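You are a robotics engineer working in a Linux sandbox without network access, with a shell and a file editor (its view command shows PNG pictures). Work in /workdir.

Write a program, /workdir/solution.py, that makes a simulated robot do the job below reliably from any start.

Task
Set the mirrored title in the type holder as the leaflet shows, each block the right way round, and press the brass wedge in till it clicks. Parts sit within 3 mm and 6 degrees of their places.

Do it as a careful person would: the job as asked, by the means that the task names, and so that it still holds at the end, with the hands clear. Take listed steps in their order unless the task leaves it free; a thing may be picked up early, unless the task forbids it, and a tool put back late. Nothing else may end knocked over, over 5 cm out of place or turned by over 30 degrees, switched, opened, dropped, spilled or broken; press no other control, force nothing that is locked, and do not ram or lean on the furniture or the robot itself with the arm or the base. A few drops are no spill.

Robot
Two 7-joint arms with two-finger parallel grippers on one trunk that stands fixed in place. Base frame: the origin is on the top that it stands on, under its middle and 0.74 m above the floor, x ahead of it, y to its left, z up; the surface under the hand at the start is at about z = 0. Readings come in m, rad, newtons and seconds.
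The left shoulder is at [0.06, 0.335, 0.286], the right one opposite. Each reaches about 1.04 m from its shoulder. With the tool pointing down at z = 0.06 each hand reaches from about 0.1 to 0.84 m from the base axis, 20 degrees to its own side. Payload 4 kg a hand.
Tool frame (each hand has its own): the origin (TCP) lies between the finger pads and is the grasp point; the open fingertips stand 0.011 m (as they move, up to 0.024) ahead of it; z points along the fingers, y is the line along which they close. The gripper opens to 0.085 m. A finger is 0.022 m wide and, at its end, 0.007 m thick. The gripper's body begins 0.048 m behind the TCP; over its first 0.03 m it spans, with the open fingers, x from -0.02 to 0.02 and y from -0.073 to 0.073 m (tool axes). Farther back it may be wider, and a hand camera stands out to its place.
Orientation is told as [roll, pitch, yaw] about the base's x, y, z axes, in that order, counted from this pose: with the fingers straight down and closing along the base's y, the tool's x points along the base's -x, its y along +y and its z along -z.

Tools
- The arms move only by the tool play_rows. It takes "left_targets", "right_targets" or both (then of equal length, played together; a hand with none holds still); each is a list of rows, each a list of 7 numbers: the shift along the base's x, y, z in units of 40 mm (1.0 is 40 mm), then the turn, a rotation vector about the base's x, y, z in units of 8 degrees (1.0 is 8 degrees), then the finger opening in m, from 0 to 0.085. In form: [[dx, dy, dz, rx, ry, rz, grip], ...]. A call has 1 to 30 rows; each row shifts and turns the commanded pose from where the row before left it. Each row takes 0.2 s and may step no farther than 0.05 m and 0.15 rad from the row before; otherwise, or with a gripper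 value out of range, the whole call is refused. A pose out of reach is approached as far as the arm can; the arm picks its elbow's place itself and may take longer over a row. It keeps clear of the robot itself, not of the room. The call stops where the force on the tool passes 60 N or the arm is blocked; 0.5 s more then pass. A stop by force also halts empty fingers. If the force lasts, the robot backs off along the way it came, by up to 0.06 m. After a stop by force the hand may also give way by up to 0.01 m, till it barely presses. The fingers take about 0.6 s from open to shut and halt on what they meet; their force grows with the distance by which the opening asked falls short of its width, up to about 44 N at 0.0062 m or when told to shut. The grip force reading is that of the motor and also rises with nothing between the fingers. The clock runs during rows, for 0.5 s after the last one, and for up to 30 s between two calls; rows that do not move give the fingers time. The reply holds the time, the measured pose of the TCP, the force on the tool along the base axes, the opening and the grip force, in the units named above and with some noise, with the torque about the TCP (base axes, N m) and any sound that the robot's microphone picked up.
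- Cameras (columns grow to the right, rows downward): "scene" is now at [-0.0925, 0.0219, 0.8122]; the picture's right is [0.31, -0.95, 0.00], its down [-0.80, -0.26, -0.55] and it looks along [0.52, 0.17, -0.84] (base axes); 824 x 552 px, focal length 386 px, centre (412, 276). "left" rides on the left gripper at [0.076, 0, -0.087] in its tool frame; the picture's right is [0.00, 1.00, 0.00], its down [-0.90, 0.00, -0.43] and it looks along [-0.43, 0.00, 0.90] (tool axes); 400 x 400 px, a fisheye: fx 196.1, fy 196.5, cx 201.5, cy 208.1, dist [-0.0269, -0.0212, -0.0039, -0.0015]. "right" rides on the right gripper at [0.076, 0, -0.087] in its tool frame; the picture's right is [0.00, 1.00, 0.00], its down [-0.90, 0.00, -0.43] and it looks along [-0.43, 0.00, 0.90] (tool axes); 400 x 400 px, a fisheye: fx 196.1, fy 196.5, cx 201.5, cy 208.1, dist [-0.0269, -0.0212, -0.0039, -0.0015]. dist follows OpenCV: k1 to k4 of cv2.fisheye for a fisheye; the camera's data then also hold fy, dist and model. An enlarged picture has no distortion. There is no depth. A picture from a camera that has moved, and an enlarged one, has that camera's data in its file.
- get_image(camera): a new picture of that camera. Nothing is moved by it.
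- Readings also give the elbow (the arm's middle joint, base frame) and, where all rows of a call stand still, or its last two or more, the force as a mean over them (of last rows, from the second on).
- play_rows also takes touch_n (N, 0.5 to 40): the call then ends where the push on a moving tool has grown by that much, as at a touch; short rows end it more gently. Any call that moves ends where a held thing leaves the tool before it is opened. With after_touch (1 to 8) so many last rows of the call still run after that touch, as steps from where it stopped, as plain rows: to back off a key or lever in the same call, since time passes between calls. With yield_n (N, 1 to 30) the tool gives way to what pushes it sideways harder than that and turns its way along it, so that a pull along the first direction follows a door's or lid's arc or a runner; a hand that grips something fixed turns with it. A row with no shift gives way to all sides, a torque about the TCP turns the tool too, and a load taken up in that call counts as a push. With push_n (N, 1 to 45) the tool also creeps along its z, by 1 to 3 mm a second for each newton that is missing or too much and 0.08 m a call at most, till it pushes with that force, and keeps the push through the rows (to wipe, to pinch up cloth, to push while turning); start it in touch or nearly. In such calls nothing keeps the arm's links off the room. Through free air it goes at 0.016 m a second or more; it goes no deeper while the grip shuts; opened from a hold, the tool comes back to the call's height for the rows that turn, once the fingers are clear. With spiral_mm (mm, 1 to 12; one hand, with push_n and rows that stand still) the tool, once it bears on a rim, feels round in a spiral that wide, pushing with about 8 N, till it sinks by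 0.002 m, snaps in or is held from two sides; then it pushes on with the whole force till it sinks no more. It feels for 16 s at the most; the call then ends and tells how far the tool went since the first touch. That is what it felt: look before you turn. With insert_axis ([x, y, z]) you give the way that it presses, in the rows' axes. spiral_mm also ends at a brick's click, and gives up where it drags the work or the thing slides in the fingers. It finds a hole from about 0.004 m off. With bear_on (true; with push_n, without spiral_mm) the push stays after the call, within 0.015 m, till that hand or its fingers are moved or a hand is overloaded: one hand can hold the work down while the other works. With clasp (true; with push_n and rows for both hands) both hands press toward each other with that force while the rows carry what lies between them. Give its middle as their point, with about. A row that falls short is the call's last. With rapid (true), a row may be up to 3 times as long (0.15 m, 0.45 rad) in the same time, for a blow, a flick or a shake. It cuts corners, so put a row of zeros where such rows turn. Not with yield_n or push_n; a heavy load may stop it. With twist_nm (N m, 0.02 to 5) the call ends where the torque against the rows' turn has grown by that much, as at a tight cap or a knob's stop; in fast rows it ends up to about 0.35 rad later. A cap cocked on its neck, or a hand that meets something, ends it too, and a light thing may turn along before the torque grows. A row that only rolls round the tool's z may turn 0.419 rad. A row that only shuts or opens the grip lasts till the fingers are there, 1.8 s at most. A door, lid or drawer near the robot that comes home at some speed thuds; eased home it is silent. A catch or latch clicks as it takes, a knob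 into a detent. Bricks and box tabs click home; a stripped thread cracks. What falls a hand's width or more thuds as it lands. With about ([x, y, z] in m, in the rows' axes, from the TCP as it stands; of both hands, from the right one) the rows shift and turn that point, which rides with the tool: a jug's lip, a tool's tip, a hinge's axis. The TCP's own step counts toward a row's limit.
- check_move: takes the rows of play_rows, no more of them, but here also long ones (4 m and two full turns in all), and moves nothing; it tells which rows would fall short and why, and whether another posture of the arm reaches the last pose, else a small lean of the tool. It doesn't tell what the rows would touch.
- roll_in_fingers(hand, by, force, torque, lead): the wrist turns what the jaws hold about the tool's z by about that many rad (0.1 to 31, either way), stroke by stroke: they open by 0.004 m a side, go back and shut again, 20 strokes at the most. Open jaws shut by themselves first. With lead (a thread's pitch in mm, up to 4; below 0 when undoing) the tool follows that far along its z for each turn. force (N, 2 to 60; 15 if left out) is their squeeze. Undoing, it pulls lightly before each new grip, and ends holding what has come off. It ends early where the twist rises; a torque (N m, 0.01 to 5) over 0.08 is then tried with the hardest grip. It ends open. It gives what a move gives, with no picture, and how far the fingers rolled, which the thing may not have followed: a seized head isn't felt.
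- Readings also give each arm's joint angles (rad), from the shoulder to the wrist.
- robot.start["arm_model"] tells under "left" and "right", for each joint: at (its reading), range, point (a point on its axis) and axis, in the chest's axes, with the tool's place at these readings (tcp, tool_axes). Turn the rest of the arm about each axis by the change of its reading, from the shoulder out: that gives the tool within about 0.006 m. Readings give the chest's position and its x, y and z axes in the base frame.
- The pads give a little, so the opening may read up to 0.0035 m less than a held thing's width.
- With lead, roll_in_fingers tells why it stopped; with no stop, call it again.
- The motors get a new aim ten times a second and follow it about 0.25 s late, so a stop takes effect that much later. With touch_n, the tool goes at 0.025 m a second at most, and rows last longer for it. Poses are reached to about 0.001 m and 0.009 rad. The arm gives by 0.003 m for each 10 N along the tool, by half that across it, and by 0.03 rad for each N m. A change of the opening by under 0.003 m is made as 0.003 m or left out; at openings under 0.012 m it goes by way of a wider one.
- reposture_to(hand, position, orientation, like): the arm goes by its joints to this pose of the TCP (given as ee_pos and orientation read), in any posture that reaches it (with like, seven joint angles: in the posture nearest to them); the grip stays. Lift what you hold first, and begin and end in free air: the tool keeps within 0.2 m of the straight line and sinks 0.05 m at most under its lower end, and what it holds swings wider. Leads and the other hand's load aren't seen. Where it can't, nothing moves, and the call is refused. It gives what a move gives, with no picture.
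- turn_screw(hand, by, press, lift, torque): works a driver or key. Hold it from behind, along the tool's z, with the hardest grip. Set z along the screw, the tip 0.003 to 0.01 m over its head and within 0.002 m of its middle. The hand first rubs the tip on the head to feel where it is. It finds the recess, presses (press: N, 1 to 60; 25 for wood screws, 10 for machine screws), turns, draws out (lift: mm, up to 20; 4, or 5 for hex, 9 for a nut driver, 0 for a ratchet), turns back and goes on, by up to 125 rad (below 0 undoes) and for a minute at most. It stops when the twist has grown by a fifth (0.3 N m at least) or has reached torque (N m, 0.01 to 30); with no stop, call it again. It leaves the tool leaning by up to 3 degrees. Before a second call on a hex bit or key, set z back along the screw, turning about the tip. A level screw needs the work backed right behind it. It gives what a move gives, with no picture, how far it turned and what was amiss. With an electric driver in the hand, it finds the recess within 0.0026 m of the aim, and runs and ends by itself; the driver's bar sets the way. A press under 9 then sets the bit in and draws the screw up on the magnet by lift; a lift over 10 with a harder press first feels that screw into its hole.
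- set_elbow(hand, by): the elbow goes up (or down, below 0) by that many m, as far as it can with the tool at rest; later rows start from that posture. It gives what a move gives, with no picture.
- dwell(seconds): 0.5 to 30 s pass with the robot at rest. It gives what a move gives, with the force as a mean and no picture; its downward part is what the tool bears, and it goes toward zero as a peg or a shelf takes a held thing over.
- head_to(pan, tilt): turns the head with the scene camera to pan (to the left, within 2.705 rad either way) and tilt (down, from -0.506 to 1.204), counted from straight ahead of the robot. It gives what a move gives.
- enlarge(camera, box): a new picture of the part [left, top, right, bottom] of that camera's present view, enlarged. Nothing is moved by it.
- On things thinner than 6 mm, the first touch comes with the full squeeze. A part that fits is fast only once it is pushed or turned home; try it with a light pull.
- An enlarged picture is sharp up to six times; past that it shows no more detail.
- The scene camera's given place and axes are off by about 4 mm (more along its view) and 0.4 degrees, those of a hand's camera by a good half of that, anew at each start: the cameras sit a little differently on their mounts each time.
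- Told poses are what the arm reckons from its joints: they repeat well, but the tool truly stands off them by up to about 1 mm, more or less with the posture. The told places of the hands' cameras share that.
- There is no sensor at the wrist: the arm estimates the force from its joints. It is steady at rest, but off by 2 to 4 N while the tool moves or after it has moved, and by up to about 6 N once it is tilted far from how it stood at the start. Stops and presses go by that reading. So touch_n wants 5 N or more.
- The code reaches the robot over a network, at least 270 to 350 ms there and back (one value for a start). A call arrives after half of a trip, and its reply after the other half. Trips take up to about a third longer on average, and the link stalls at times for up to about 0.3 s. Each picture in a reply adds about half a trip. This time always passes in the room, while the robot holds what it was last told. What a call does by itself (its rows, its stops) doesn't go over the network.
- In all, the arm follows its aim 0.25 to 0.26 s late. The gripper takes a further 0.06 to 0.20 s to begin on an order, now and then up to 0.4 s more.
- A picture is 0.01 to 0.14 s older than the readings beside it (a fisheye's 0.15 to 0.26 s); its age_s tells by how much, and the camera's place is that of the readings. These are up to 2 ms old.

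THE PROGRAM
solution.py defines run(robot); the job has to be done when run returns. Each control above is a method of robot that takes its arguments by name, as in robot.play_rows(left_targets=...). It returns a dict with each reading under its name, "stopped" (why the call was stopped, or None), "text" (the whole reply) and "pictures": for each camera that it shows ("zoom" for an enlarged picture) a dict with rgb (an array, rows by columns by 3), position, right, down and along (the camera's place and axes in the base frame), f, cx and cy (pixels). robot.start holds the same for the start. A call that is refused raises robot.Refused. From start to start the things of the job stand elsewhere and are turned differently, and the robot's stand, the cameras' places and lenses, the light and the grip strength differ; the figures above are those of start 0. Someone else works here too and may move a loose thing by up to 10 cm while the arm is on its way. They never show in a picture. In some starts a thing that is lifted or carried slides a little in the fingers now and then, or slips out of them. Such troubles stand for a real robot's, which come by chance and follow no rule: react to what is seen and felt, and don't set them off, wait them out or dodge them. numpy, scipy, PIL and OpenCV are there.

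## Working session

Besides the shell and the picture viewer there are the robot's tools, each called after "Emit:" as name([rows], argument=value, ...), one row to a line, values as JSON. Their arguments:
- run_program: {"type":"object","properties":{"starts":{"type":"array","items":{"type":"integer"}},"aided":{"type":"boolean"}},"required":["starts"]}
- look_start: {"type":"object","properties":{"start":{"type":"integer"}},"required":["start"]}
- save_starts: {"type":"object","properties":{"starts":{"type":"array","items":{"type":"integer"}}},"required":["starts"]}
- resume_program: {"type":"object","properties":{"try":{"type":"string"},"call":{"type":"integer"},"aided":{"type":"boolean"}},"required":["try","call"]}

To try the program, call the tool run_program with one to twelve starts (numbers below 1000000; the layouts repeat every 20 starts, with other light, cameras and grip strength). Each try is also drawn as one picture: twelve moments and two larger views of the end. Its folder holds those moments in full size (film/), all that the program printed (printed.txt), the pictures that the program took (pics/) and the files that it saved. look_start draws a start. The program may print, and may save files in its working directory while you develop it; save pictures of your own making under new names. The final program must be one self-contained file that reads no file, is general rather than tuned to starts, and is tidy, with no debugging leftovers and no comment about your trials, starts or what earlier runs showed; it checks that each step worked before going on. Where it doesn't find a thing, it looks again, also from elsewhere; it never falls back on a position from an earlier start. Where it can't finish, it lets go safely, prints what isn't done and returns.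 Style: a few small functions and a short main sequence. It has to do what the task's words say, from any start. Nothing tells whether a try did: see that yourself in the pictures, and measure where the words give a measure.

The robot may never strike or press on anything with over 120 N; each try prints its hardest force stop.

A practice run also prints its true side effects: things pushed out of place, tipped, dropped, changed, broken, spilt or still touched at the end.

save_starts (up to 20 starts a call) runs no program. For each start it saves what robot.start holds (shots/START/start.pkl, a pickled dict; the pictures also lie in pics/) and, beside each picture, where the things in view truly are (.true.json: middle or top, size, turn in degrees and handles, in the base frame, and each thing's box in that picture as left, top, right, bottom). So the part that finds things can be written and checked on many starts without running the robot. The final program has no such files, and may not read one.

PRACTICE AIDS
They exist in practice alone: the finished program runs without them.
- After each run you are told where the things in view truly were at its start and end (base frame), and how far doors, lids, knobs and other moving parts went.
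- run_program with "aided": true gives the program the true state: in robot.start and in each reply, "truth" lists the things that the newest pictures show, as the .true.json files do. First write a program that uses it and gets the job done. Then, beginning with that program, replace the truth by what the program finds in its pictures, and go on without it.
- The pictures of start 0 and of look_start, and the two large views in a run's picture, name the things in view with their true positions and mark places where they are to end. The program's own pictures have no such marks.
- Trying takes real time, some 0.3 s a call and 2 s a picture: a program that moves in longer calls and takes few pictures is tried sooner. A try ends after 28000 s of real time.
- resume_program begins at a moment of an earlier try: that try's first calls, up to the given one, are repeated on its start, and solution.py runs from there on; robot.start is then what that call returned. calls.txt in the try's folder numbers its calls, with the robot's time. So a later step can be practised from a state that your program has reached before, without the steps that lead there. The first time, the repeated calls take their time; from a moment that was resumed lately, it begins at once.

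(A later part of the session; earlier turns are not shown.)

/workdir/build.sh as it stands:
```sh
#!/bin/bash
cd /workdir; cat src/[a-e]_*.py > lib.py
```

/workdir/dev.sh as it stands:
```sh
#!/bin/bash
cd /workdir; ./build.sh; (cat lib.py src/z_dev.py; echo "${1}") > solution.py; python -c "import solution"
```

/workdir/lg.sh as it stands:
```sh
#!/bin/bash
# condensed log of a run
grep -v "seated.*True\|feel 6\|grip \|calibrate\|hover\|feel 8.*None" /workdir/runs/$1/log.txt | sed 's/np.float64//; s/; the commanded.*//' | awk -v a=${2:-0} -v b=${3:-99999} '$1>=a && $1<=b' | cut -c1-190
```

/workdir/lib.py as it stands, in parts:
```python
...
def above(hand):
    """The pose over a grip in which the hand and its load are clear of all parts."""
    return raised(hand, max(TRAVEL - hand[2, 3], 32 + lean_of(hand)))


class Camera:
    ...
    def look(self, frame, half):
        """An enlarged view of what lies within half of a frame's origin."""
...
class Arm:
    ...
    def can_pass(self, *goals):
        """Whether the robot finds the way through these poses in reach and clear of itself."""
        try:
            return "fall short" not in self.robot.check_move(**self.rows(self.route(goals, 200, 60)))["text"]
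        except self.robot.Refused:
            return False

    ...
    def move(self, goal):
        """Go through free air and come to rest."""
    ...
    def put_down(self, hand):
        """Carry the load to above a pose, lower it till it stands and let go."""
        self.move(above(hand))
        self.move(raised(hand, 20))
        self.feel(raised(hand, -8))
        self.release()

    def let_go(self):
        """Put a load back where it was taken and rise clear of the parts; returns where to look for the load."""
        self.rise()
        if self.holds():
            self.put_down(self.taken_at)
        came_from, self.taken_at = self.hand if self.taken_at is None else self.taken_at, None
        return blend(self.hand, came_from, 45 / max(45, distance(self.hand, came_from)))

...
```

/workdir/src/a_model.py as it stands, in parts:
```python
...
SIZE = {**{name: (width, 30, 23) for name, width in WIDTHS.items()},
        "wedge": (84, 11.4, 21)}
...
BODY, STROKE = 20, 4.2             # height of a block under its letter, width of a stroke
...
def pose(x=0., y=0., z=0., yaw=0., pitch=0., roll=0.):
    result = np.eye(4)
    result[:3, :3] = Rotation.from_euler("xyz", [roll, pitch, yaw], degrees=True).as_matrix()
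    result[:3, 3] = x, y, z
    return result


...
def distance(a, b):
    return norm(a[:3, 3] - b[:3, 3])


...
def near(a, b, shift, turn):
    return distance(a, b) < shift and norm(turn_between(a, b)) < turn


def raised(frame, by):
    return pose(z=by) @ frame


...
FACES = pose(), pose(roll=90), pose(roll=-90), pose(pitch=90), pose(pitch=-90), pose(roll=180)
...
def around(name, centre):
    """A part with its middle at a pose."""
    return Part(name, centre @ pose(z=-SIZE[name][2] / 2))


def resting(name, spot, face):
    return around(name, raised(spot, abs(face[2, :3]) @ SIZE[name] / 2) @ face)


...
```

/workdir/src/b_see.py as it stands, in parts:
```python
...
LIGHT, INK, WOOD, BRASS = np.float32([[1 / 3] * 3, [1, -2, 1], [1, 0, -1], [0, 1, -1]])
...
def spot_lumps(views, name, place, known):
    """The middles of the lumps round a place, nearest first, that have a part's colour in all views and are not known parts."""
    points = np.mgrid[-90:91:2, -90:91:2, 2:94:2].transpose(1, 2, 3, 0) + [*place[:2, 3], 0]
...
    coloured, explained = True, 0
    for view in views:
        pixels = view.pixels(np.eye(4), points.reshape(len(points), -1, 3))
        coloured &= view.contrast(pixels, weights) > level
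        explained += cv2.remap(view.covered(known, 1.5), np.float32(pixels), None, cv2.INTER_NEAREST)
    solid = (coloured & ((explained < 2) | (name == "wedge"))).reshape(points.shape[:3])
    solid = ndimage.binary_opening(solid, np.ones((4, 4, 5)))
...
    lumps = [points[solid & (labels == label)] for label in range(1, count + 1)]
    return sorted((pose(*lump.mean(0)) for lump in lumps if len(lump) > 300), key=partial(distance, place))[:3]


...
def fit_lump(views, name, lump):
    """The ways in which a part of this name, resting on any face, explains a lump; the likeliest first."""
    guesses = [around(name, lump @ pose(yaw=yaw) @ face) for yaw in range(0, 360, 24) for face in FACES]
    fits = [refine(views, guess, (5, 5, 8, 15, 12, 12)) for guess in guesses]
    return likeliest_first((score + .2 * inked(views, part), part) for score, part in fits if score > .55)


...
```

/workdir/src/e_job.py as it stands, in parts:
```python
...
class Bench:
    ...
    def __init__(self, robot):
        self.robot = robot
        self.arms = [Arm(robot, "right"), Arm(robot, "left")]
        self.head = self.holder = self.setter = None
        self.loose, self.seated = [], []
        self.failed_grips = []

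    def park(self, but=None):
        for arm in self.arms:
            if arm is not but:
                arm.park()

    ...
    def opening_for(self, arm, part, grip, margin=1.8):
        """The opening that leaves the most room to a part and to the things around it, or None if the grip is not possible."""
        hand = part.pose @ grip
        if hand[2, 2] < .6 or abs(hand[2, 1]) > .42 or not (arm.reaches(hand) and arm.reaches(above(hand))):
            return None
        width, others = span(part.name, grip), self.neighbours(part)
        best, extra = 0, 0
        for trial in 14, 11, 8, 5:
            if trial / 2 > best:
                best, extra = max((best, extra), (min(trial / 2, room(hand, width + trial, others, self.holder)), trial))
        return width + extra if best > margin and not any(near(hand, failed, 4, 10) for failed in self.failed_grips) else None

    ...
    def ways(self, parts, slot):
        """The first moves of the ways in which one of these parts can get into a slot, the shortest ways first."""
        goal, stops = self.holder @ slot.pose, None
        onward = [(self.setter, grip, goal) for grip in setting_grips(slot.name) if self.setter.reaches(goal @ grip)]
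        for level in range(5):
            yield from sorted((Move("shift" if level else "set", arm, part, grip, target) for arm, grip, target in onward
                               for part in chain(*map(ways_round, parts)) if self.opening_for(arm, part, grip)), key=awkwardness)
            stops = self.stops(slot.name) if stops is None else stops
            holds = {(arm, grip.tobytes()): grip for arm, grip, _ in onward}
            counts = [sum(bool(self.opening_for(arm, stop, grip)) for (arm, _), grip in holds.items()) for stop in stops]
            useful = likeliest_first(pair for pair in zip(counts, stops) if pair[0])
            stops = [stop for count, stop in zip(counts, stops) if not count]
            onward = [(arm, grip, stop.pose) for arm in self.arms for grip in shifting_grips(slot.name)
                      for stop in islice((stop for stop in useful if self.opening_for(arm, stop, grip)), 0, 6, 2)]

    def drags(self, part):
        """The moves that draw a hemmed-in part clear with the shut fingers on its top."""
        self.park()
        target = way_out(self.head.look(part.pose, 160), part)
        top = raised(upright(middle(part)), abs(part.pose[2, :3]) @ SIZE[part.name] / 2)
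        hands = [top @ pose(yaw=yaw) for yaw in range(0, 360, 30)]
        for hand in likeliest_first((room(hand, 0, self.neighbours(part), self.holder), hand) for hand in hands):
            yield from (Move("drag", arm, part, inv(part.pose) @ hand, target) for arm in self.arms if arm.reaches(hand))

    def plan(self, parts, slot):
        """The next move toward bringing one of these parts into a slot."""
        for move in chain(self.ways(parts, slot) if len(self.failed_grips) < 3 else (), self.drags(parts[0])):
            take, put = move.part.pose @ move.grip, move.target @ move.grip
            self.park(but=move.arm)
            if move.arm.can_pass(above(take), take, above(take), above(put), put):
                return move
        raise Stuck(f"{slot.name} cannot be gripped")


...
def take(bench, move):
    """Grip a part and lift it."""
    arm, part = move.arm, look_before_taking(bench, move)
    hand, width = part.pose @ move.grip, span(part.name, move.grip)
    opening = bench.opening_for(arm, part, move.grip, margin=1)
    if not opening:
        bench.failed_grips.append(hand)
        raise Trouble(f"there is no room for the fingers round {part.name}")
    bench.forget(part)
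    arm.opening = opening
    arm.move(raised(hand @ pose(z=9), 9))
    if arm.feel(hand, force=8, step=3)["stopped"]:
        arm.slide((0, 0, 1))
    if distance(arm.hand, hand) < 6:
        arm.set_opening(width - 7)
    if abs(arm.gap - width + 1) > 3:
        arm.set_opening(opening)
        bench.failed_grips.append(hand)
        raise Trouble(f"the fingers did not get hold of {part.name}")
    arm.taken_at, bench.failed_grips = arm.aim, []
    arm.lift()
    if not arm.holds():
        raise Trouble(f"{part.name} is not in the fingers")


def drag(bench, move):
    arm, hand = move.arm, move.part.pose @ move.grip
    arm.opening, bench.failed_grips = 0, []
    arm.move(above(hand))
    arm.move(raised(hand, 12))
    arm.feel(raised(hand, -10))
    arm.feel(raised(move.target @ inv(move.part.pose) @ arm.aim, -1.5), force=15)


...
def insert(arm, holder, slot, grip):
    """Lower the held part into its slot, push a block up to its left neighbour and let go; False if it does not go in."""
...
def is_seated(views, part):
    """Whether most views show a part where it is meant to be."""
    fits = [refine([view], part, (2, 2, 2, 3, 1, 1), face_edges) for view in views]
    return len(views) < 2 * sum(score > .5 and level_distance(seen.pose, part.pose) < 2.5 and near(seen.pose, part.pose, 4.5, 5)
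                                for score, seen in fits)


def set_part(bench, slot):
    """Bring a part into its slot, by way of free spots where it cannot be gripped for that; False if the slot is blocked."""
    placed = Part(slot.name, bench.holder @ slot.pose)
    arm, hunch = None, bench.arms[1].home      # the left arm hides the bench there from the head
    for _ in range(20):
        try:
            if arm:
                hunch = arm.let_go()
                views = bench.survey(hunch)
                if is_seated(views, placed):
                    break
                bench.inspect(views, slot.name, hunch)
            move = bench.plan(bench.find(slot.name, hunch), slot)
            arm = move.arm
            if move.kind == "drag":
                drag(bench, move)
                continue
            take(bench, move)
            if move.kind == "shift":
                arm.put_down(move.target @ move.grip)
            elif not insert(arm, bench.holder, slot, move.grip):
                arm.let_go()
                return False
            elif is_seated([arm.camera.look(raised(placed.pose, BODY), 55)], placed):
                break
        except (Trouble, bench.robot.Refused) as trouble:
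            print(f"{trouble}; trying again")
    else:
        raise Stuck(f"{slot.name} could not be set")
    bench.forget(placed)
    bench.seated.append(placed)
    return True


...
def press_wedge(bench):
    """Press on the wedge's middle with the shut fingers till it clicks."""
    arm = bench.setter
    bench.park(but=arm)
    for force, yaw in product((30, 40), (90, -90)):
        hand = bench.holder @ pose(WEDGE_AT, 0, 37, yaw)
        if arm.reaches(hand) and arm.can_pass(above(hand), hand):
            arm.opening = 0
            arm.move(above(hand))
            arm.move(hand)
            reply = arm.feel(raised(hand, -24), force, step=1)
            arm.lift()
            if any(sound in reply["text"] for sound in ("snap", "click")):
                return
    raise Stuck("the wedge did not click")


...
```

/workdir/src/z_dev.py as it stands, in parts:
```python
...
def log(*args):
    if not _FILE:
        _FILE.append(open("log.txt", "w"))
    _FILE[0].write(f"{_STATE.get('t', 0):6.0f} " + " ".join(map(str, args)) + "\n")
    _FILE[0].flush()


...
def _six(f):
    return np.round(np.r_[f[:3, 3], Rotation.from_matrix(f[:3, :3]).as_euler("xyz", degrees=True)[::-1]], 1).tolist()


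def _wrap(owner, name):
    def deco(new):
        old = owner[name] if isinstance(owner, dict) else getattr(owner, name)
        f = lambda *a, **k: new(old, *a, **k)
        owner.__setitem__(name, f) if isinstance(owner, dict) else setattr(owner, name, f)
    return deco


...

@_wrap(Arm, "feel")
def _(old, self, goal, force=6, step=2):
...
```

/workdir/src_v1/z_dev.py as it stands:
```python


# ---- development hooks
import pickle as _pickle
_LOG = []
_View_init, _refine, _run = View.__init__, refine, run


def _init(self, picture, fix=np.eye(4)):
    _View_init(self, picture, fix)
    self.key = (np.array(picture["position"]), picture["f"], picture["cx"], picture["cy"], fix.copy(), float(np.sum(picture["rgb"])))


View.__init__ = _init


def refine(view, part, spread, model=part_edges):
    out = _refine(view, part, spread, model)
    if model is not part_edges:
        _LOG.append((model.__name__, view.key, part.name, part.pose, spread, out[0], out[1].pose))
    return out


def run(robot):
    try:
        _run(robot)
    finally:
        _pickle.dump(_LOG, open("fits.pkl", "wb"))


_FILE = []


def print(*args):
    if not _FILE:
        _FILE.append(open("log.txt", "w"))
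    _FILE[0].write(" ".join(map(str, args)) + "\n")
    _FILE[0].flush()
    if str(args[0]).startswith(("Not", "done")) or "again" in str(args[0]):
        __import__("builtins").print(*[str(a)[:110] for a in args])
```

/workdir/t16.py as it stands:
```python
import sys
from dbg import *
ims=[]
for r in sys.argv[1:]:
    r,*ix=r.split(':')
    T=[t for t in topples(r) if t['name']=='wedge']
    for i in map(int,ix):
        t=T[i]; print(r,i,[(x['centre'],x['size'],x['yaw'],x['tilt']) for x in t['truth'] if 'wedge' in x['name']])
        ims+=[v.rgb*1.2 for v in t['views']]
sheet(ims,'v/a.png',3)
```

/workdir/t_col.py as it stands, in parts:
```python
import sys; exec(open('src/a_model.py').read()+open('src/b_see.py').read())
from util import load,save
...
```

Emit:
run_program(starts=[22,32,27], aided=true)

```text
start 22: the program ran to its end; ended at 1276 s after 575 calls; force stops 0; side effects: none; picture: runs/022_start22/film.png
truly, at the start (base frame, m): type block middle [0.34, 0.146, 0.018], turned 21.0 degrees; type block middle [0.444, 0.158, 0.018], turned -7.0 degrees; type block middle [0.45, 0.229, 0.018], turned -142.0 degrees; type block middle [0.32, 0.203, 0.018], turned -142.0 degrees; type block middle [0.406, 0.191, 0.018], turned -136.0 degrees; type block middle [0.313, 0.372, 0.012], turned -112.0 degrees; type block middle [0.365, 0.24, 0.018], turned 41.0 degrees; type block middle [0.403, 0.105, 0.018], turned -139.0 degrees; type block middle [0.561, 0.135, 0.012], turned 141.0 degrees; locking wedge middle [0.319, 0.118, 0.017], turned -140.0 degrees; type board middle [0.391, 0.178, 0.005], turned -140.0 degrees; leaflet middle [0.653, 0.04, 0.133], turned -135.0 degrees; leaflet middle [0.349, -0.264, 0.133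], turned -135.0 degrees; tie ribbon middle [0.119, -0.113, 0.001]
truly, at the end (base frame, m): type block middle [0.286, 0.02, 0.02], turned -135.0 degrees; type block middle [0.236, -0.029, 0.02], turned -135.0 degrees; type block middle [0.253, -0.012, 0.02], turned -135.0 degrees; type block middle [0.27, 0.004, 0.02], turned -135.0 degrees; type block middle [0.249, 0.061, 0.02], turned -135.0 degrees; type block middle [0.237, 0.049, 0.02], turned -135.0 degrees; type block middle [0.223, 0.035, 0.02], turned -135.0 degrees; type block middle [0.211, 0.023, 0.02], turned -135.0 degrees; type block middle [0.198, 0.011, 0.02], turned -135.0 degrees; locking wedge middle [0.349, 0.164, 0.048], turned -136.0 degrees; leaflet middle [0.349, -0.264, 0.133], turned -135.0 degrees
CHAOS drop of wedge; trying again
Not finished: no loose wedge was found

start 32: the program ran to its end; ended at 1730 s after 1283 calls; force stops 0; side effects: none; picture: runs/022_start32/film.png
truly, at the start (base frame, m): type block middle [0.239, 0.353, 0.018], turned 94.0 degrees; type block middle [0.302, 0.412, 0.018], turned -93.0 degrees; type block middle [0.237, 0.469, 0.018], turned -91.0 degrees; type block middle [0.175, 0.352, 0.018], turned -91.0 degrees; type block middle [0.217, 0.407, 0.018], turned 15.0 degrees; type block middle [0.15, 0.597, 0.012], turned -90.0 degrees; type block middle [0.174, 0.41, 0.018], turned 92.0 degrees; type block middle [0.317, 0.324, 0.018], turned 145.0 degrees; type block middle [0.379, 0.418, 0.012], turned 86.0 degrees; locking wedge middle [0.24, 0.297, 0.017], turned -89.0 degrees; leaflet middle [0.534, 0.49, 0.133], turned -90.0 degrees; leaflet middle [0.534, 0.06, 0.133], turned -90.0 degrees; type board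 middle [0.238, 0.391, 0.005], turned -89.0 degrees; tie ribbon middle [0.264, 0.005, 0.001]
truly, at the end (base frame, m): type block middle [0.288, 0.217, 0.02], turned -90.0 degrees; type block middle [0.287, 0.194, 0.02], turned -90.0 degrees; type block middle [0.287, 0.171, 0.02], turned -90.0 degrees; type block middle [0.167, 0.354, 0.018], turned -85.0 degrees; type block middle [0.217, 0.407, 0.018], turned 15.0 degrees; type block middle [0.15, 0.597, 0.012], turned -90.0 degrees; type block middle [0.174, 0.41, 0.018], turned 92.0 degrees; type block middle [0.317, 0.324, 0.018], turned 145.0 degrees; type block middle [0.379, 0.418, 0.012], turned 86.0 degrees; locking wedge middle [0.24, 0.297, 0.017], turned -89.0 degrees; type board middle [0.238, 0.391, 0.005], turned -89.0 degrees
Y is no longer where it was; trying again
the left hand does not get there; trying again
the left hand does not get there; trying again
the left hand does not get there; trying again
the left hand does not get there; trying again
the left hand does not get there; trying again
the left hand does not get there; trying again
the left hand does not get there; trying again
the left hand does not get there; trying again
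the left hand does not get there; trying again
the left hand does not get there; trying again
the left hand does not get there; trying again
the left hand does not get there; trying again
the left hand does not get there; trying again
the left hand does not get there; trying again
the left hand does not get there; trying again
the left hand does not get there; trying again
the left hand does not get there; trying again
the left hand does not get there; trying again
the left hand does not get there; trying again
the left hand does not get there; trying again
Not finished: B could not be set

start 27: the program ran to its end; ended at 708 s after 310 calls; force stops 0; side effects: none; picture: runs/022_start27/film.png
truly, at the start (base frame, m): type block middle [0.383, 0.108, 0.018], turned 93.0 degrees; type block middle [0.456, 0.145, 0.018], turned -134.0 degrees; type block middle [0.444, 0.231, 0.018], turned -132.0 degrees; type block middle [0.359, 0.174, 0.018], turned -104.0 degrees; type block middle [0.407, 0.186, 0.018], turned -126.0 degrees; type block middle [0.418, 0.29, 0.018], turned 43.0 degrees; type block middle [0.358, 0.228, 0.018], turned 51.0 degrees; type block middle [0.425, 0.072, 0.018], turned -52.0 degrees; type block middle [0.528, 0.313, 0.012], turned 49.0 degrees; locking wedge middle [0.333, 0.099, 0.017], turned -130.0 degrees; leaflet middle [0.349, -0.264, 0.133], turned -135.0 degrees; type board middle [0.394, 0.171, 0.005], turned -130.0 degrees; leaflet middle [0.649, 0.054, 0.133], turned -132.0 degrees; tie ribbon middle [0.119, -0.113, 0.001]
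truly, at the end (base frame, m): type block middle [0.286, 0.02, 0.02], turned -135.0 degrees; type block middle [0.237, -0.029, 0.02], turned -135.0 degrees; type block middle [0.253, -0.012, 0.02], turned -135.0 degrees; type block middle [0.27, 0.005, 0.02], turned -135.0 degrees; type block middle [0.249, 0.061, 0.02], turned -135.0 degrees; type block middle [0.237, 0.049, 0.02], turned -135.0 degrees; type block middle [0.223, 0.035, 0.02], turned -135.0 degrees; type block middle [0.211, 0.024, 0.02], turned -135.0 degrees; type block middle [0.199, 0.011, 0.02], turned -135.0 degrees; locking wedge middle [0.204, -0.022, 0.019], turned 45.0 degrees; leaflet middle [0.349, -0.264, 0.133], turned -135.0 degrees
CHAOS drop of wedge; trying again
done
```

```bash
cd /workdir; ./lg.sh 022_start22 350 900 | head -40; echo; ./lg.sh 022_start32 0 600| grep -v "low elbow" | head -50; echo; ./lg.sh 022_start27 350
```

```text
   352    seated R False [(0.0, [-0.0, 0.0, 0.0, -0.0]), (0.0, [-0.0, 0.0, 0.0, -0.0]), (0.0, [-0.0, 0.0, 0.0, -0.0])]
   352    lumps R [357.0, 173.0] [[358.0, 172.0, 20.0]]
   352    stray R [([357.3, 172.6, 6.2, -90.7, 0.3, -0.0], (0.94))]
   352 PLAN R right set 30.0 [357.3, 172.6, 6.2, -90.7, 0.3, -0.0] -> [222.4, 35.0, 8.0, -135.2, 0.0, 0.0] leans 0 0 cpu 0
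   389 PLAN I right set 30.0 [404.3, 103.7, 4.0, -138.7, -0.0, 0.0] -> [210.6, 23.4, 8.0, -135.2, 0.0, 0.0] leans 0 0 cpu 0
   414 PLAN G right set 30.0 [561.6, 134.3, -0.2, 139.8, 0.0, 0.0] -> [197.9, 10.7, 8.0, -135.2, 0.0, 0.0] leans 0 0 cpu 0
   456 PLAN wedge right set 11.4 [320.6, 114.6, 0.1, -49.9, -0.0, 0.0] -> [203.9, -22.0, 8.0, -45.2, -0.0, 0.0] leans 0 0 cpu 0
   488 CHAOS drop of wedge; trying again
   501    seated wedge False [(0.0, [0.0, 0.0, 0.0, 0.0]), (0.0, [0.0, 0.0, 0.0, 0.0]), (0.0, [0.0, 0.0, 0.0, 0.0])]
   501    lumps wedge [299.0, 96.0] [[292.0, 92.0, 13.0]]
   501    stray wedge [([284.7, 86.2, 2.4, -49.9, -0.0, -44.9], (0.85))]
   518 PLAN wedge left drag 84.2 [284.7, 86.2, 2.4, -49.9, -0.0, -44.9] -> [320.1, 121.6, 2.4, -49.9, -0.0, -44.9] leans 0 0 cpu 3
   542    feel 15 [0.1, -0.4, -1.3] None 
   566    seated wedge False [(0.0, [0.0, 0.0, 0.0, 0.0]), (0.0, [0.0, 0.0, 0.0, 0.0]), (0.0, [0.0, 0.0, 0.0, 0.0])]
   566    lumps wedge [325.0, 126.0] [[306.0, 91.0, 18.0]]
   586    lumps wedge [306.0, 91.0] [[298.0, 99.0, 17.0]]
   586    stray wedge [([290.2, 92.5, 15.6, -49.7, 0.0, -90.0], (0.88))]
   604 PLAN wedge left shift 21.0 [290.2, 92.5, 15.6, -49.7, 0.0, -90.0] -> [357.7, 158.1, 45.1, 170.4, -90.0, 144.3] leans 45 45 cpu 1
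   666    seated wedge False [(0.0, [0.0, 0.0, 0.0, 0.0]), (0.0, [0.0, 0.0, 0.0, 0.0]), (0.0, [0.0, 0.0, 0.0, 0.0])]
   666    lumps wedge [347.0, 162.0] [[349.0, 166.0, 82.0]]
   666    stray wedge []
   703    lumps wedge [393.0, 165.0] [[349.0, 164.0, 83.0]]
   723    lumps wedge [349.0, 164.0] []
   743    lumps wedge [315.0, 88.0] [[351.0, 165.0, 24.0]]
   764    lumps wedge [351.0, 165.0] []
   784    lumps wedge [315.0, 243.0] []
   804    lumps wedge [237.0, 166.0] []
   824    lumps wedge [470.0, 87.0] []
   849    lumps wedge [471.0, 243.0] []
   870    lumps wedge [392.0, 10.0] []
   894    lumps wedge [393.0, 321.0] []

    64 PLAN Y right shift 30.0 [242.1, 355.2, 1.2, 93.7, 0.0, 0.0] -> [150.5, 215.5, 3.1, 44.8, -0.0, 0.1] leans 15 15 cpu 0
   128    seated Y False [(0.0, [0.0, -0.0, 0.0, -0.0]), (0.0, [0.0, -0.0, 0.0, -0.0]), (0.0, [0.0, -0.0, 0.0, -0.0])]
   128    lumps Y [151.0, 215.0] [[152.0, 215.0, 16.0]]
   128    stray Y [([150.6, 216.2, -0.2, 44.9, -0.1, -0.4], (0.96))]
   147 PLAN Y right set 30.0 [150.6, 216.2, -0.2, 44.9, -0.1, -0.4] -> [287.9, 216.3, 8.0, -90.2, 0.1, -0.0] leans 0 0 cpu 0
   154 Y is no longer where it was; trying again
   183    seated Y False [(0.0, [0.0, -0.0, 0.0, -0.0]), (0.0, [0.0, -0.0, 0.0, -0.0]), (0.0, [0.0, -0.0, 0.0, -0.0])]
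   183    lumps Y [150.0, 216.0] [[71.0, 221.0, 18.0]]
   194 PLAN Y right shift 23.0 [63.2, 227.0, 1.0, 45.4, 0.0, -0.0] -> [150.5, 215.5, 3.1, 44.8, -0.0, 0.1] leans 0 0 cpu 1
   258    seated Y False [(0.0, [0.0, -0.0, 0.0, -0.0]), (0.0, [0.0, -0.0, 0.0, -0.0]), (0.0, [0.0, -0.0, 0.0, -0.0])]
   258    lumps Y [151.0, 215.0] [[151.0, 214.0, 16.0]]
   258    stray Y [([150.2, 215.6, 0.4, 44.8, -0.1, -0.4], (0.94))]
   276 PLAN Y right set 30.0 [150.2, 215.6, 0.4, 44.8, -0.1, -0.4] -> [287.9, 216.3, 8.0, -90.2, 0.1, -0.0] leans 0 0 cpu 0
   314 PLAN B left shift 30.0 [305.8, 414.4, 1.0, -93.1, -0.0, -0.0] -> [370.5, 224.9, 3.0, -90.2, 0.1, -0.0] leans 0 0 cpu 1
   369    seated B False [(0.08, [0.5, -0.6, 0.3, 0.2]), (0.05, [-1.2, -0.1, -0.5, -0.2]), (0.0, [0.0, 0.0, 0.0, -0.0])]
   369    lumps B [371.0, 226.0] [[375.0, 222.0, 12.0], [453.0, 224.0, 32.0]]
   369    stray B [([371.8, 224.0, 0.6, -90.4, 0.7, -0.3], (0.91))]
   369 PLAN B right set 30.0 [371.8, 224.0, 0.6, -90.4, 0.7, -0.3] -> [287.9, 193.8, 8.0, -90.2, 0.1, -0.0] leans 1 0 cpu 0
   410 PLAN A left shift 30.0 [239.9, 471.1, 2.6, -91.3, -0.0, -0.0] -> [370.5, 224.9, 3.0, -90.2, 0.1, -0.0] leans 15 15 cpu 0
   464    seated A False [(0.0, [-0.0, -0.0, 0.0, -0.0]), (0.0, [-0.1, 0.0, -0.1, -0.0]), (0.0, [-0.0, -0.0, 0.0, -0.0])]
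   464    lumps A [370.0, 225.0] [[373.0, 223.0, 16.0], [453.0, 224.0, 32.0]]
   464    stray A [([371.8, 223.3, 0.5, -90.4, 0.2, 0.3], (0.94))]
   464 PLAN A right set 30.0 [371.8, 223.3, 0.5, -90.4, 0.2, 0.3] -> [287.8, 170.3, 8.0, -90.2, 0.1, -0.0] leans 0 0 cpu 0
   508 PLAN B left shift 22.0 [177.7, 354.2, 1.3, -91.2, -0.0, -0.0] -> [150.5, 215.5, 3.1, 179.8, -0.0, -0.1] leans 30 30 cpu 1
   548 the left hand does not get there; trying again
   569    seated B False []
   569 PLAN B left shift 22.0 [177.1, 354.2, 1.8, -91.2, -0.0, -0.0] -> [150.5, 215.5, 3.1, 179.8, -0.0, -0.1] leans 30 30 cpu 1

   352    seated R False [(0.0, [-0.0, 0.0, 0.0, 0.0]), (0.0, [-0.0, 0.0, 0.0, 0.0]), (0.0, [-0.0, 0.0, 0.0, 0.0])]
   352    lumps R [421.0, 122.0] [[422.0, 121.0, 20.0]]
   352    stray R [([421.6, 121.4, 6.0, -91.0, -0.0, -0.5], (0.91))]
   352 PLAN R right set 30.0 [421.6, 121.4, 6.0, -91.0, -0.0, -0.5] -> [222.6, 35.0, 8.0, -135.4, 0.0, 0.0] leans 0 0 cpu 0
   391 PLAN I right set 30.0 [424.2, 69.9, 4.8, -52.5, -0.0, 0.0] -> [210.8, 23.4, 8.0, -135.4, 0.0, 0.0] leans 0 0 cpu 0
   423 PLAN G left shift 30.0 [530.2, 311.4, -0.4, 48.5, 0.0, 0.0] -> [329.7, 172.5, 3.1, -135.4, 0.0, 0.0] leans 0 0 cpu 1
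   477    seated G False [(0.0, [0.0, 0.0, 0.0, 0.0]), (0.0, [0.0, 0.0, 0.0, 0.0]), (0.0, [0.0, 0.0, 0.0, 0.0])]
   477    lumps G [329.0, 173.0] [[331.0, 170.0, 20.0]]
   477    stray G [([329.7, 169.7, 6.4, -135.9, -0.2, 0.9], (0.91))]
   477 PLAN G right set 30.0 [329.7, 169.7, 6.4, -135.9, -0.2, 0.9] -> [198.0, 10.8, 8.0, -135.4, 0.0, 0.0] leans 1 0 cpu 0
   532 PLAN wedge right set 11.4 [332.9, 98.2, 4.4, -40.6, -0.0, 0.0] -> [203.9, -21.9, 8.0, -45.4, -0.0, 0.0] leans 0 0 cpu 0
   564 CHAOS drop of wedge; trying again
   578    seated wedge False [(0.0, [0.0, 0.0, 0.0, -0.0]), (0.37, [-0.0, -0.7, 0.6, -0.1]), (0.0, [0.0, 0.0, 0.0, -0.0])]
   578    lumps wedge [270.0, 45.0] [[247.0, 13.0, 43.0]]
   603    lumps wedge [247.0, 13.0] [[243.0, 18.0, 46.0]]
   603    stray wedge [([241.4, 19.0, 31.2, 135.7, 0.2, -0.4], (0.75))]
   603 PLAN wedge right set 11.4 [241.4, 19.0, 31.2, 135.7, 0.2, -0.4] -> [203.9, -21.9, 8.0, -45.4, -0.0, 0.0] leans 0 0 cpu 0
   674    feel 30 [0.7, -0.1, 16.0] stopped in row 21 (right hand) SNAP
   692 done
```

```bash
cd /workdir; awk '$1>=508 && $1<=640' runs/022_start32/log.txt | cut -c1-170 | head -40; OMP_NUM_THREADS=1 python t16.py 022_start22:3:4:5
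```

```text
   508 PLAN B left shift 22.0 [177.7, 354.2, 1.3, -91.2, -0.0, -0.0] -> [150.5, 215.5, 3.1, 179.8, -0.0, -0.1] leans 30 30 cpu 1
   532    hover [2.7, -4.3, 4.5, 0.3, 0.0, 0.0]
   538    feel 8 [-0.4, 0.2, -0.3] None 
   548 the left hand does not get there; trying again
   559    feel 6 [-0.4, 0.4, 8.0] stopped in row 13 (left hand): 
   569    seated B False []
   569 PLAN B left shift 22.0 [177.1, 354.2, 1.8, -91.2, -0.0, -0.0] -> [150.5, 215.5, 3.1, 179.8, -0.0, -0.1] leans 30 30 cpu 1
   594    hover [2.4, -4.0, 4.1, 0.3, 0.0, 0.0]
   599    feel 8 [-0.1, -0.0, -0.1] None 
   609 the left hand does not get there; trying again
   620    feel 6 [-0.0, 0.3, 7.6] stopped in row 13 (left hand): 
   630    seated B False []
   630 PLAN B left shift 22.0 [177.0, 354.7, 1.5, -91.2, -0.0, -0.0] -> [150.5, 215.5, 3.1, 179.8, -0.0, -0.1] leans 30 30 cpu 1
022_start22 3 [([0.349, 0.164, 0.048], [0.012, 0.084, 0.021], -136.0, 90)]
022_start22 4 [([0.349, 0.164, 0.048], [0.012, 0.084, 0.021], -136.0, 90)]
022_start22 5 [([0.349, 0.164, 0.048], [0.012, 0.084, 0.021], -136.0, 90)]
```

View /workdir/v/a.png

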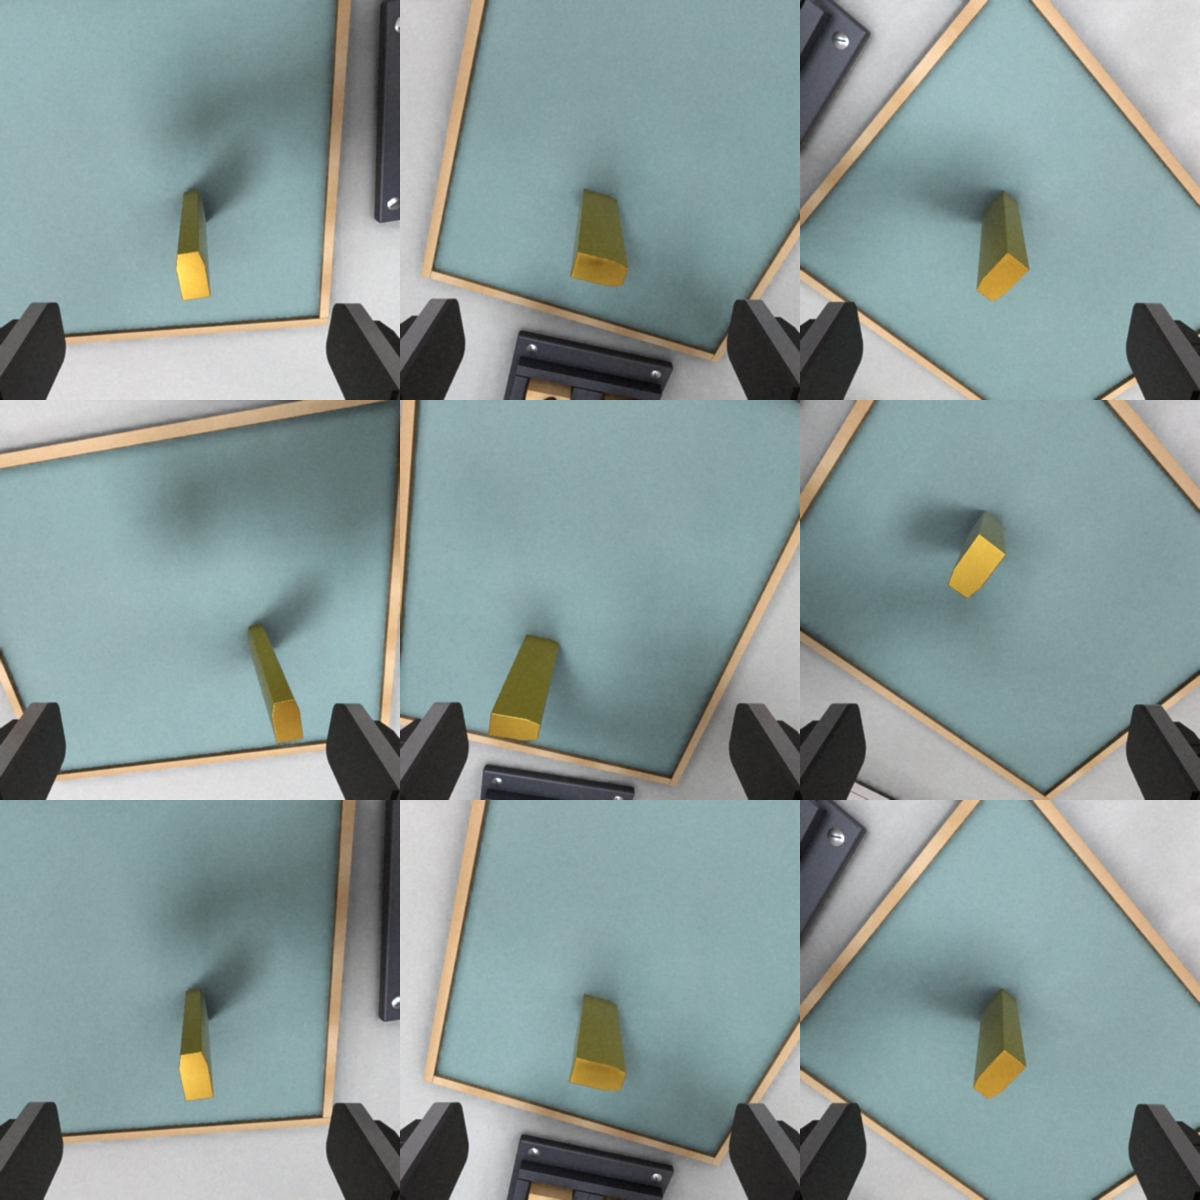

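```bash
cd /workdir; awk '{t=$0} /54[0-9]\.|53[89]\./' runs/022_start32/calls.txt | cut -c1-260 | head -12; head -5 runs/022_start32/calls.txt | cut -c1-200; ls runs/022_start32
```

```text
265 539.6 s play_rows
266 541.5 s play_rows
267 545.8 s play_rows
268 546.9 s play_rows
269 548.0 s play_rows
270 549.3 s play_rows
1124 1543.3 s play_rows
1125 1543.7 s check_move
1126 1544.1 s enlarge
1127 1546.4 s enlarge
1128 1547.8 s enlarge
1129 1548.6 s enlarge
1 7.3 s reposture_to
2 15.5 s reposture_to
3 16.9 s head_to
4 17.3 s get_image
5 18.5 s enlarge
calls.txt
film
film.png
fits.pkl
log.txt
pics
printed.txt
solution.py
topple.pkl
```

```bash
cd /workdir; python - <<'E'
s=open('src/b_see.py').read()
s=s.replace('''    weights, level = (BRASS, .43) if name == "wedge" else (WOOD + INK / 2, .23)
''','''    weights, level, thinnest, join = (BRASS, .43, 3, 20) if name == "wedge" else (WOOD + INK / 2, .23, 4, 1)
''')
s=s.replace('''    solid = ndimage.binary_opening(solid, np.ones((4, 4, 5)))
    labels, count = ndimage.label(ndimage.maximum_filter(solid, 12 if name == "wedge" else 1))   # glare may split the wedge
''','XX').replace('''    solid = ndimage.binary_opening(solid, np.ones((4, 4, 5)))
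    labels, count = ndimage.label(ndimage.maximum_filter(solid, 20 if name == "wedge" else 1))   # glare may split the wedge
''','''    solid = ndimage.binary_opening(solid, np.ones((thinnest, thinnest, thinnest + 1)))
    labels, count = ndimage.label(ndimage.maximum_filter(solid, join))       # glare may split the wedge
''')
s=s.replace("if len(lump) > 300)","if len(lump) > 5 * thinnest ** 3)")
s=s.replace('''    guesses = [around(name, lump @ pose(yaw=yaw) @ face) for yaw in range(0, 360, 24) for face in FACES]
''','''    x, y, z = lump[:3, 3]
    guesses = [around(name, pose(x, y, np.clip(z, height_on(name, face) / 2 + 3, 46), yaw) @ face)
               for yaw in range(0, 360, 24) for face in FACES]
''')
open('src/b_see.py','w').write(s)
s=open('src/a_model.py').read()
s=s.replace('''def resting(name, spot, face):
    return around(name, raised(spot, abs(face[2, :3]) @ SIZE[name] / 2) @ face)
''','''def height_on(name, face):
    return abs(face[2, :3]) @ SIZE[name]


def resting(name, spot, face):
    return around(name, raised(spot, height_on(name, face) / 2) @ face)
''')
open('src/a_model.py','w').write(s)
s=open('src/e_job.py').read()
s=s.replace("abs(part.pose[2, :3]) @ SIZE[part.name] / 2)","height_on(part.name, part.pose) / 2)")
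s=s.replace("        self.failed_grips = []\n","        self.tried = []            # the grips begun since a part was last moved as planned\n")
s=s.replace("return width + extra if best > margin and not any(near(hand, failed, 4, 10) for failed in self.failed_grips) else None","return width + extra if best > margin else None")
s=s.replace("grip)), 0, 6, 2)]","grip)), 0, 12, 3)]")
s=s.replace('''if len(self.failed_grips) < 3 else (), self.drags(parts[0])):
            take, put = move.part.pose @ move.grip, move.target @ move.grip
            self.park(but=move.arm)
            if move.arm.can_pass(above(take), take, above(take), above(put), put):
                return move
''','''if len(self.tried) < 4 else (), self.drags(parts[0])):
            take, put = move.part.pose @ move.grip, move.target @ move.grip
            if sum(near(take, tried, 8, 10) for tried in self.tried) < 2:
                self.park(but=move.arm)
                if move.arm.can_pass(above(take), take, above(take), above(put), put):
                    self.tried.append(take)
                    return move
''')
s=s.replace("        bench.failed_grips.append(hand)\n","")
s=s.replace("    arm.taken_at, bench.failed_grips = arm.aim, []\n","    arm.taken_at = arm.aim\n")
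s=s.replace("    arm.opening, bench.failed_grips = 0, []\n","    arm.opening = 0\n")
s=s.replace('''            if move.kind == "drag":
                drag(bench, move)
                continue
            take(bench, move)
            if move.kind == "shift":
                arm.put_down(move.target @ move.grip)
            elif not insert(arm, bench.holder, slot, move.grip):
                arm.let_go()
                return False
            elif is_seated([arm.camera.look(raised(placed.pose, BODY), 55)], placed):
                break
''','''            if move.kind == "drag":
                drag(move)
            elif move.kind == "shift":
                take(bench, move)
                arm.put_down(move.target @ move.grip)
            else:
                take(bench, move)
                if not insert(arm, bench.holder, slot, move.grip):
                    arm.let_go()
                    return False
                if is_seated([arm.camera.look(raised(placed.pose, BODY), 55)], placed):
                    break
            bench.tried = []
''')
s=s.replace("def drag(bench, move):","def drag(move):")
s=s.replace('''    arm, hunch = None, bench.arms[1].home      # the left arm hides the bench there from the head
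''','''    arm, hunch = None, bench.arms[1].home      # the left arm hides the bench there from the head
    bench.tried = []
''')
open('src/e_job.py','w').write(s)
s=open('src/z_dev.py').read()
s=s.replace('''@_wrap(Arm, "feel")''','''@_wrap(Arm, "play")
def _(old, self, poses, **options):
    reply = old(self, poses, **options)
    if not options and distance(self.hand, poses[-1]) > 5:
        log("   short", self.side, _six(self.hand), _six(poses[-1]), reply["text"][:200].replace("\\n", " "))
    return reply


@_wrap(Arm, "feel")''')
open('src/z_dev.py','w').write(s)
E
./build.sh; OMP_NUM_THREADS=1 timeout 550 python t17.py 022_start22 022_start27 019_start9 014_start7 014_start14 014_start19
```

```text
022_start22 2 off 10 truth [0.012, 0.084, 0.021] yaw -140.0 tilt 47 z [-0.001, 0.022] | [[2, 1, 4]]
      0.86 dc [ 0.4  0.  -0.2] x [ 0.64 -0.77  0.  ] z [0.54 0.46 0.71]
      0.66 dc [0.9 0.5 1.3] x [ 0.64 -0.77 -0.  ] z [-0.45 -0.38 -0.81]
      0.64 dc [ 1.2  0.6 -3.8] x [ 0.64 -0.77  0.02] z [0.77 0.64 0.02]
022_start22 3 off 39 truth [0.012, 0.084, 0.021] yaw 37.0 tilt 90 z [0.01, 0.022] | [[6, -4, 3]]
022_start22 4 off 12 truth [0.012, 0.084, 0.021] yaw 37.0 tilt 90 z [0.01, 0.022] | [[0, 0, 2]]
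      0.88 dc [ 0.2  0.3 -0.4] x [ 0.65 -0.76  0.  ] z [0.76 0.65 0.  ]
      0.79 dc [ 0.6  0.6 -0.1] x [ 0.65 -0.76 -0.  ] z [-0.76 -0.64 -0.12]
022_start22 5 off 2 truth [0.012, 0.084, 0.021] yaw -136.0 tilt 90 z [0.006, 0.09] | [[1, 1, 32]]
      0.74 dc [ 0.1 -0.2  0.1] x [0. 0. 1.] z [-0.71  0.71 -0.  ]
022_start22 6 off 44 truth [0.012, 0.084, 0.021] yaw -136.0 tilt 90 z [0.006, 0.09] | [[2, -2, 18]]
022_start22 7 off 0 truth [0.012, 0.084, 0.021] yaw -136.0 tilt 90 z [0.006, 0.09] | [[1, 1, 30]]
      0.72 dc [ 0.5 -0.6 -0.1] x [-0. -0. -1.] z [-0.7   0.71 -0.  ]
022_start22 9 off 2 truth [0.012, 0.084, 0.021] yaw -136.0 tilt 90 z [0.006, 0.09] | [[1, 1, 33]]
      0.68 dc [ 0.2 -0.4 -0. ] x [-0.  0.  1.] z [-0.7   0.72 -0.  ]
022_start27 3 off 39 truth [0.012, 0.084, 0.021] yaw -134.0 tilt 0 z [0.031, 0.052] | [[4, -4, 1]]
022_start27 4 off 9 truth [0.012, 0.084, 0.021] yaw -134.0 tilt 0 z [0.031, 0.052] | [[1, -1, 3]]
      0.76 dc [ 0.4 -0.1 -0.2] x [ 0.72 -0.7   0.  ] z [-0.01 -0.    1.  ]
019_start9 5 off 61 truth [0.012, 0.084, 0.021] yaw -158.0 tilt 90 z [0.031, 0.043] | [[10, -9, 4]]
019_start9 6 off 27 truth [0.012, 0.084, 0.021] yaw -158.0 tilt 90 z [0.031, 0.043] | [[3, -1, -3]]
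      0.93 dc [ 1.   1.2 -0.2] x [ 0.72 -0.7  -0.  ] z [-0.7  -0.72 -0.01]
      0.77 dc [ 0.8  1.  -0. ] x [-0.72  0.7   0.  ] z [ 0.7   0.71 -0.08]
019_start9 7 off 43 truth [0.012, 0.084, 0.021] yaw 140.0 tilt 90 z [0.0, 0.012] | [[5, 4, 8]]
019_start9 8 off 12 truth [0.012, 0.084, 0.021] yaw 140.0 tilt 90 z [0.0, 0.012] | [[2, 1, 7]]
      0.73 dc [ 1.2  0.9 -0.1] x [ 0.62  0.78 -0.  ] z [-0.78  0.62 -0.1 ]
      0.68 dc [0.6 1.4 0.1] x [ 0.62  0.78 -0.01] z [ 0.78 -0.62 -0.12]
014_start7 0 off 20 truth [0.012, 0.084, 0.021] yaw -137.0 tilt 90 z [0.006, 0.018] | [[-1, 1, 2]]
      0.87 dc [1.  0.  0.4] x [-0.7   0.71  0.  ] z [-0.71 -0.7  -0.12]
      0.79 dc [ 0.6 -0.3  0.2] x [ 0.7  -0.72  0.  ] z [ 0.72  0.7  -0.01]
014_start14 0 off 17 truth [0.012, 0.084, 0.021] yaw -119.0 tilt 90 z [0.018, 0.03] | [[0, 0, -1]]
      0.81 dc [ 0.1  0.5 -0.3] x [-0.97  0.26  0.  ] z [-0.26 -0.96 -0.11]
      0.78 dc [-0.1  0.1  0.1] x [-0.97  0.26  0.  ] z [0.26 0.97 0.  ]
014_start19 0 off 16 truth [0.012, 0.084, 0.021] yaw 152.0 tilt 90 z [0.006, 0.022] | [[2, 0, 2]]
      0.80 dc [0.7 0.2 0.5] x [-0.88  0.47 -0.05] z [ 0.47  0.88 -0.02]
      0.72 dc [1.2 1.  0.3] x [-0.88  0.47 -0.05] z [-0.46 -0.87 -0.17]
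```

```bash
cd /workdir; ./dev.sh 'CHAOS.update(wedge=[35])'
```

```text
(no output)
```

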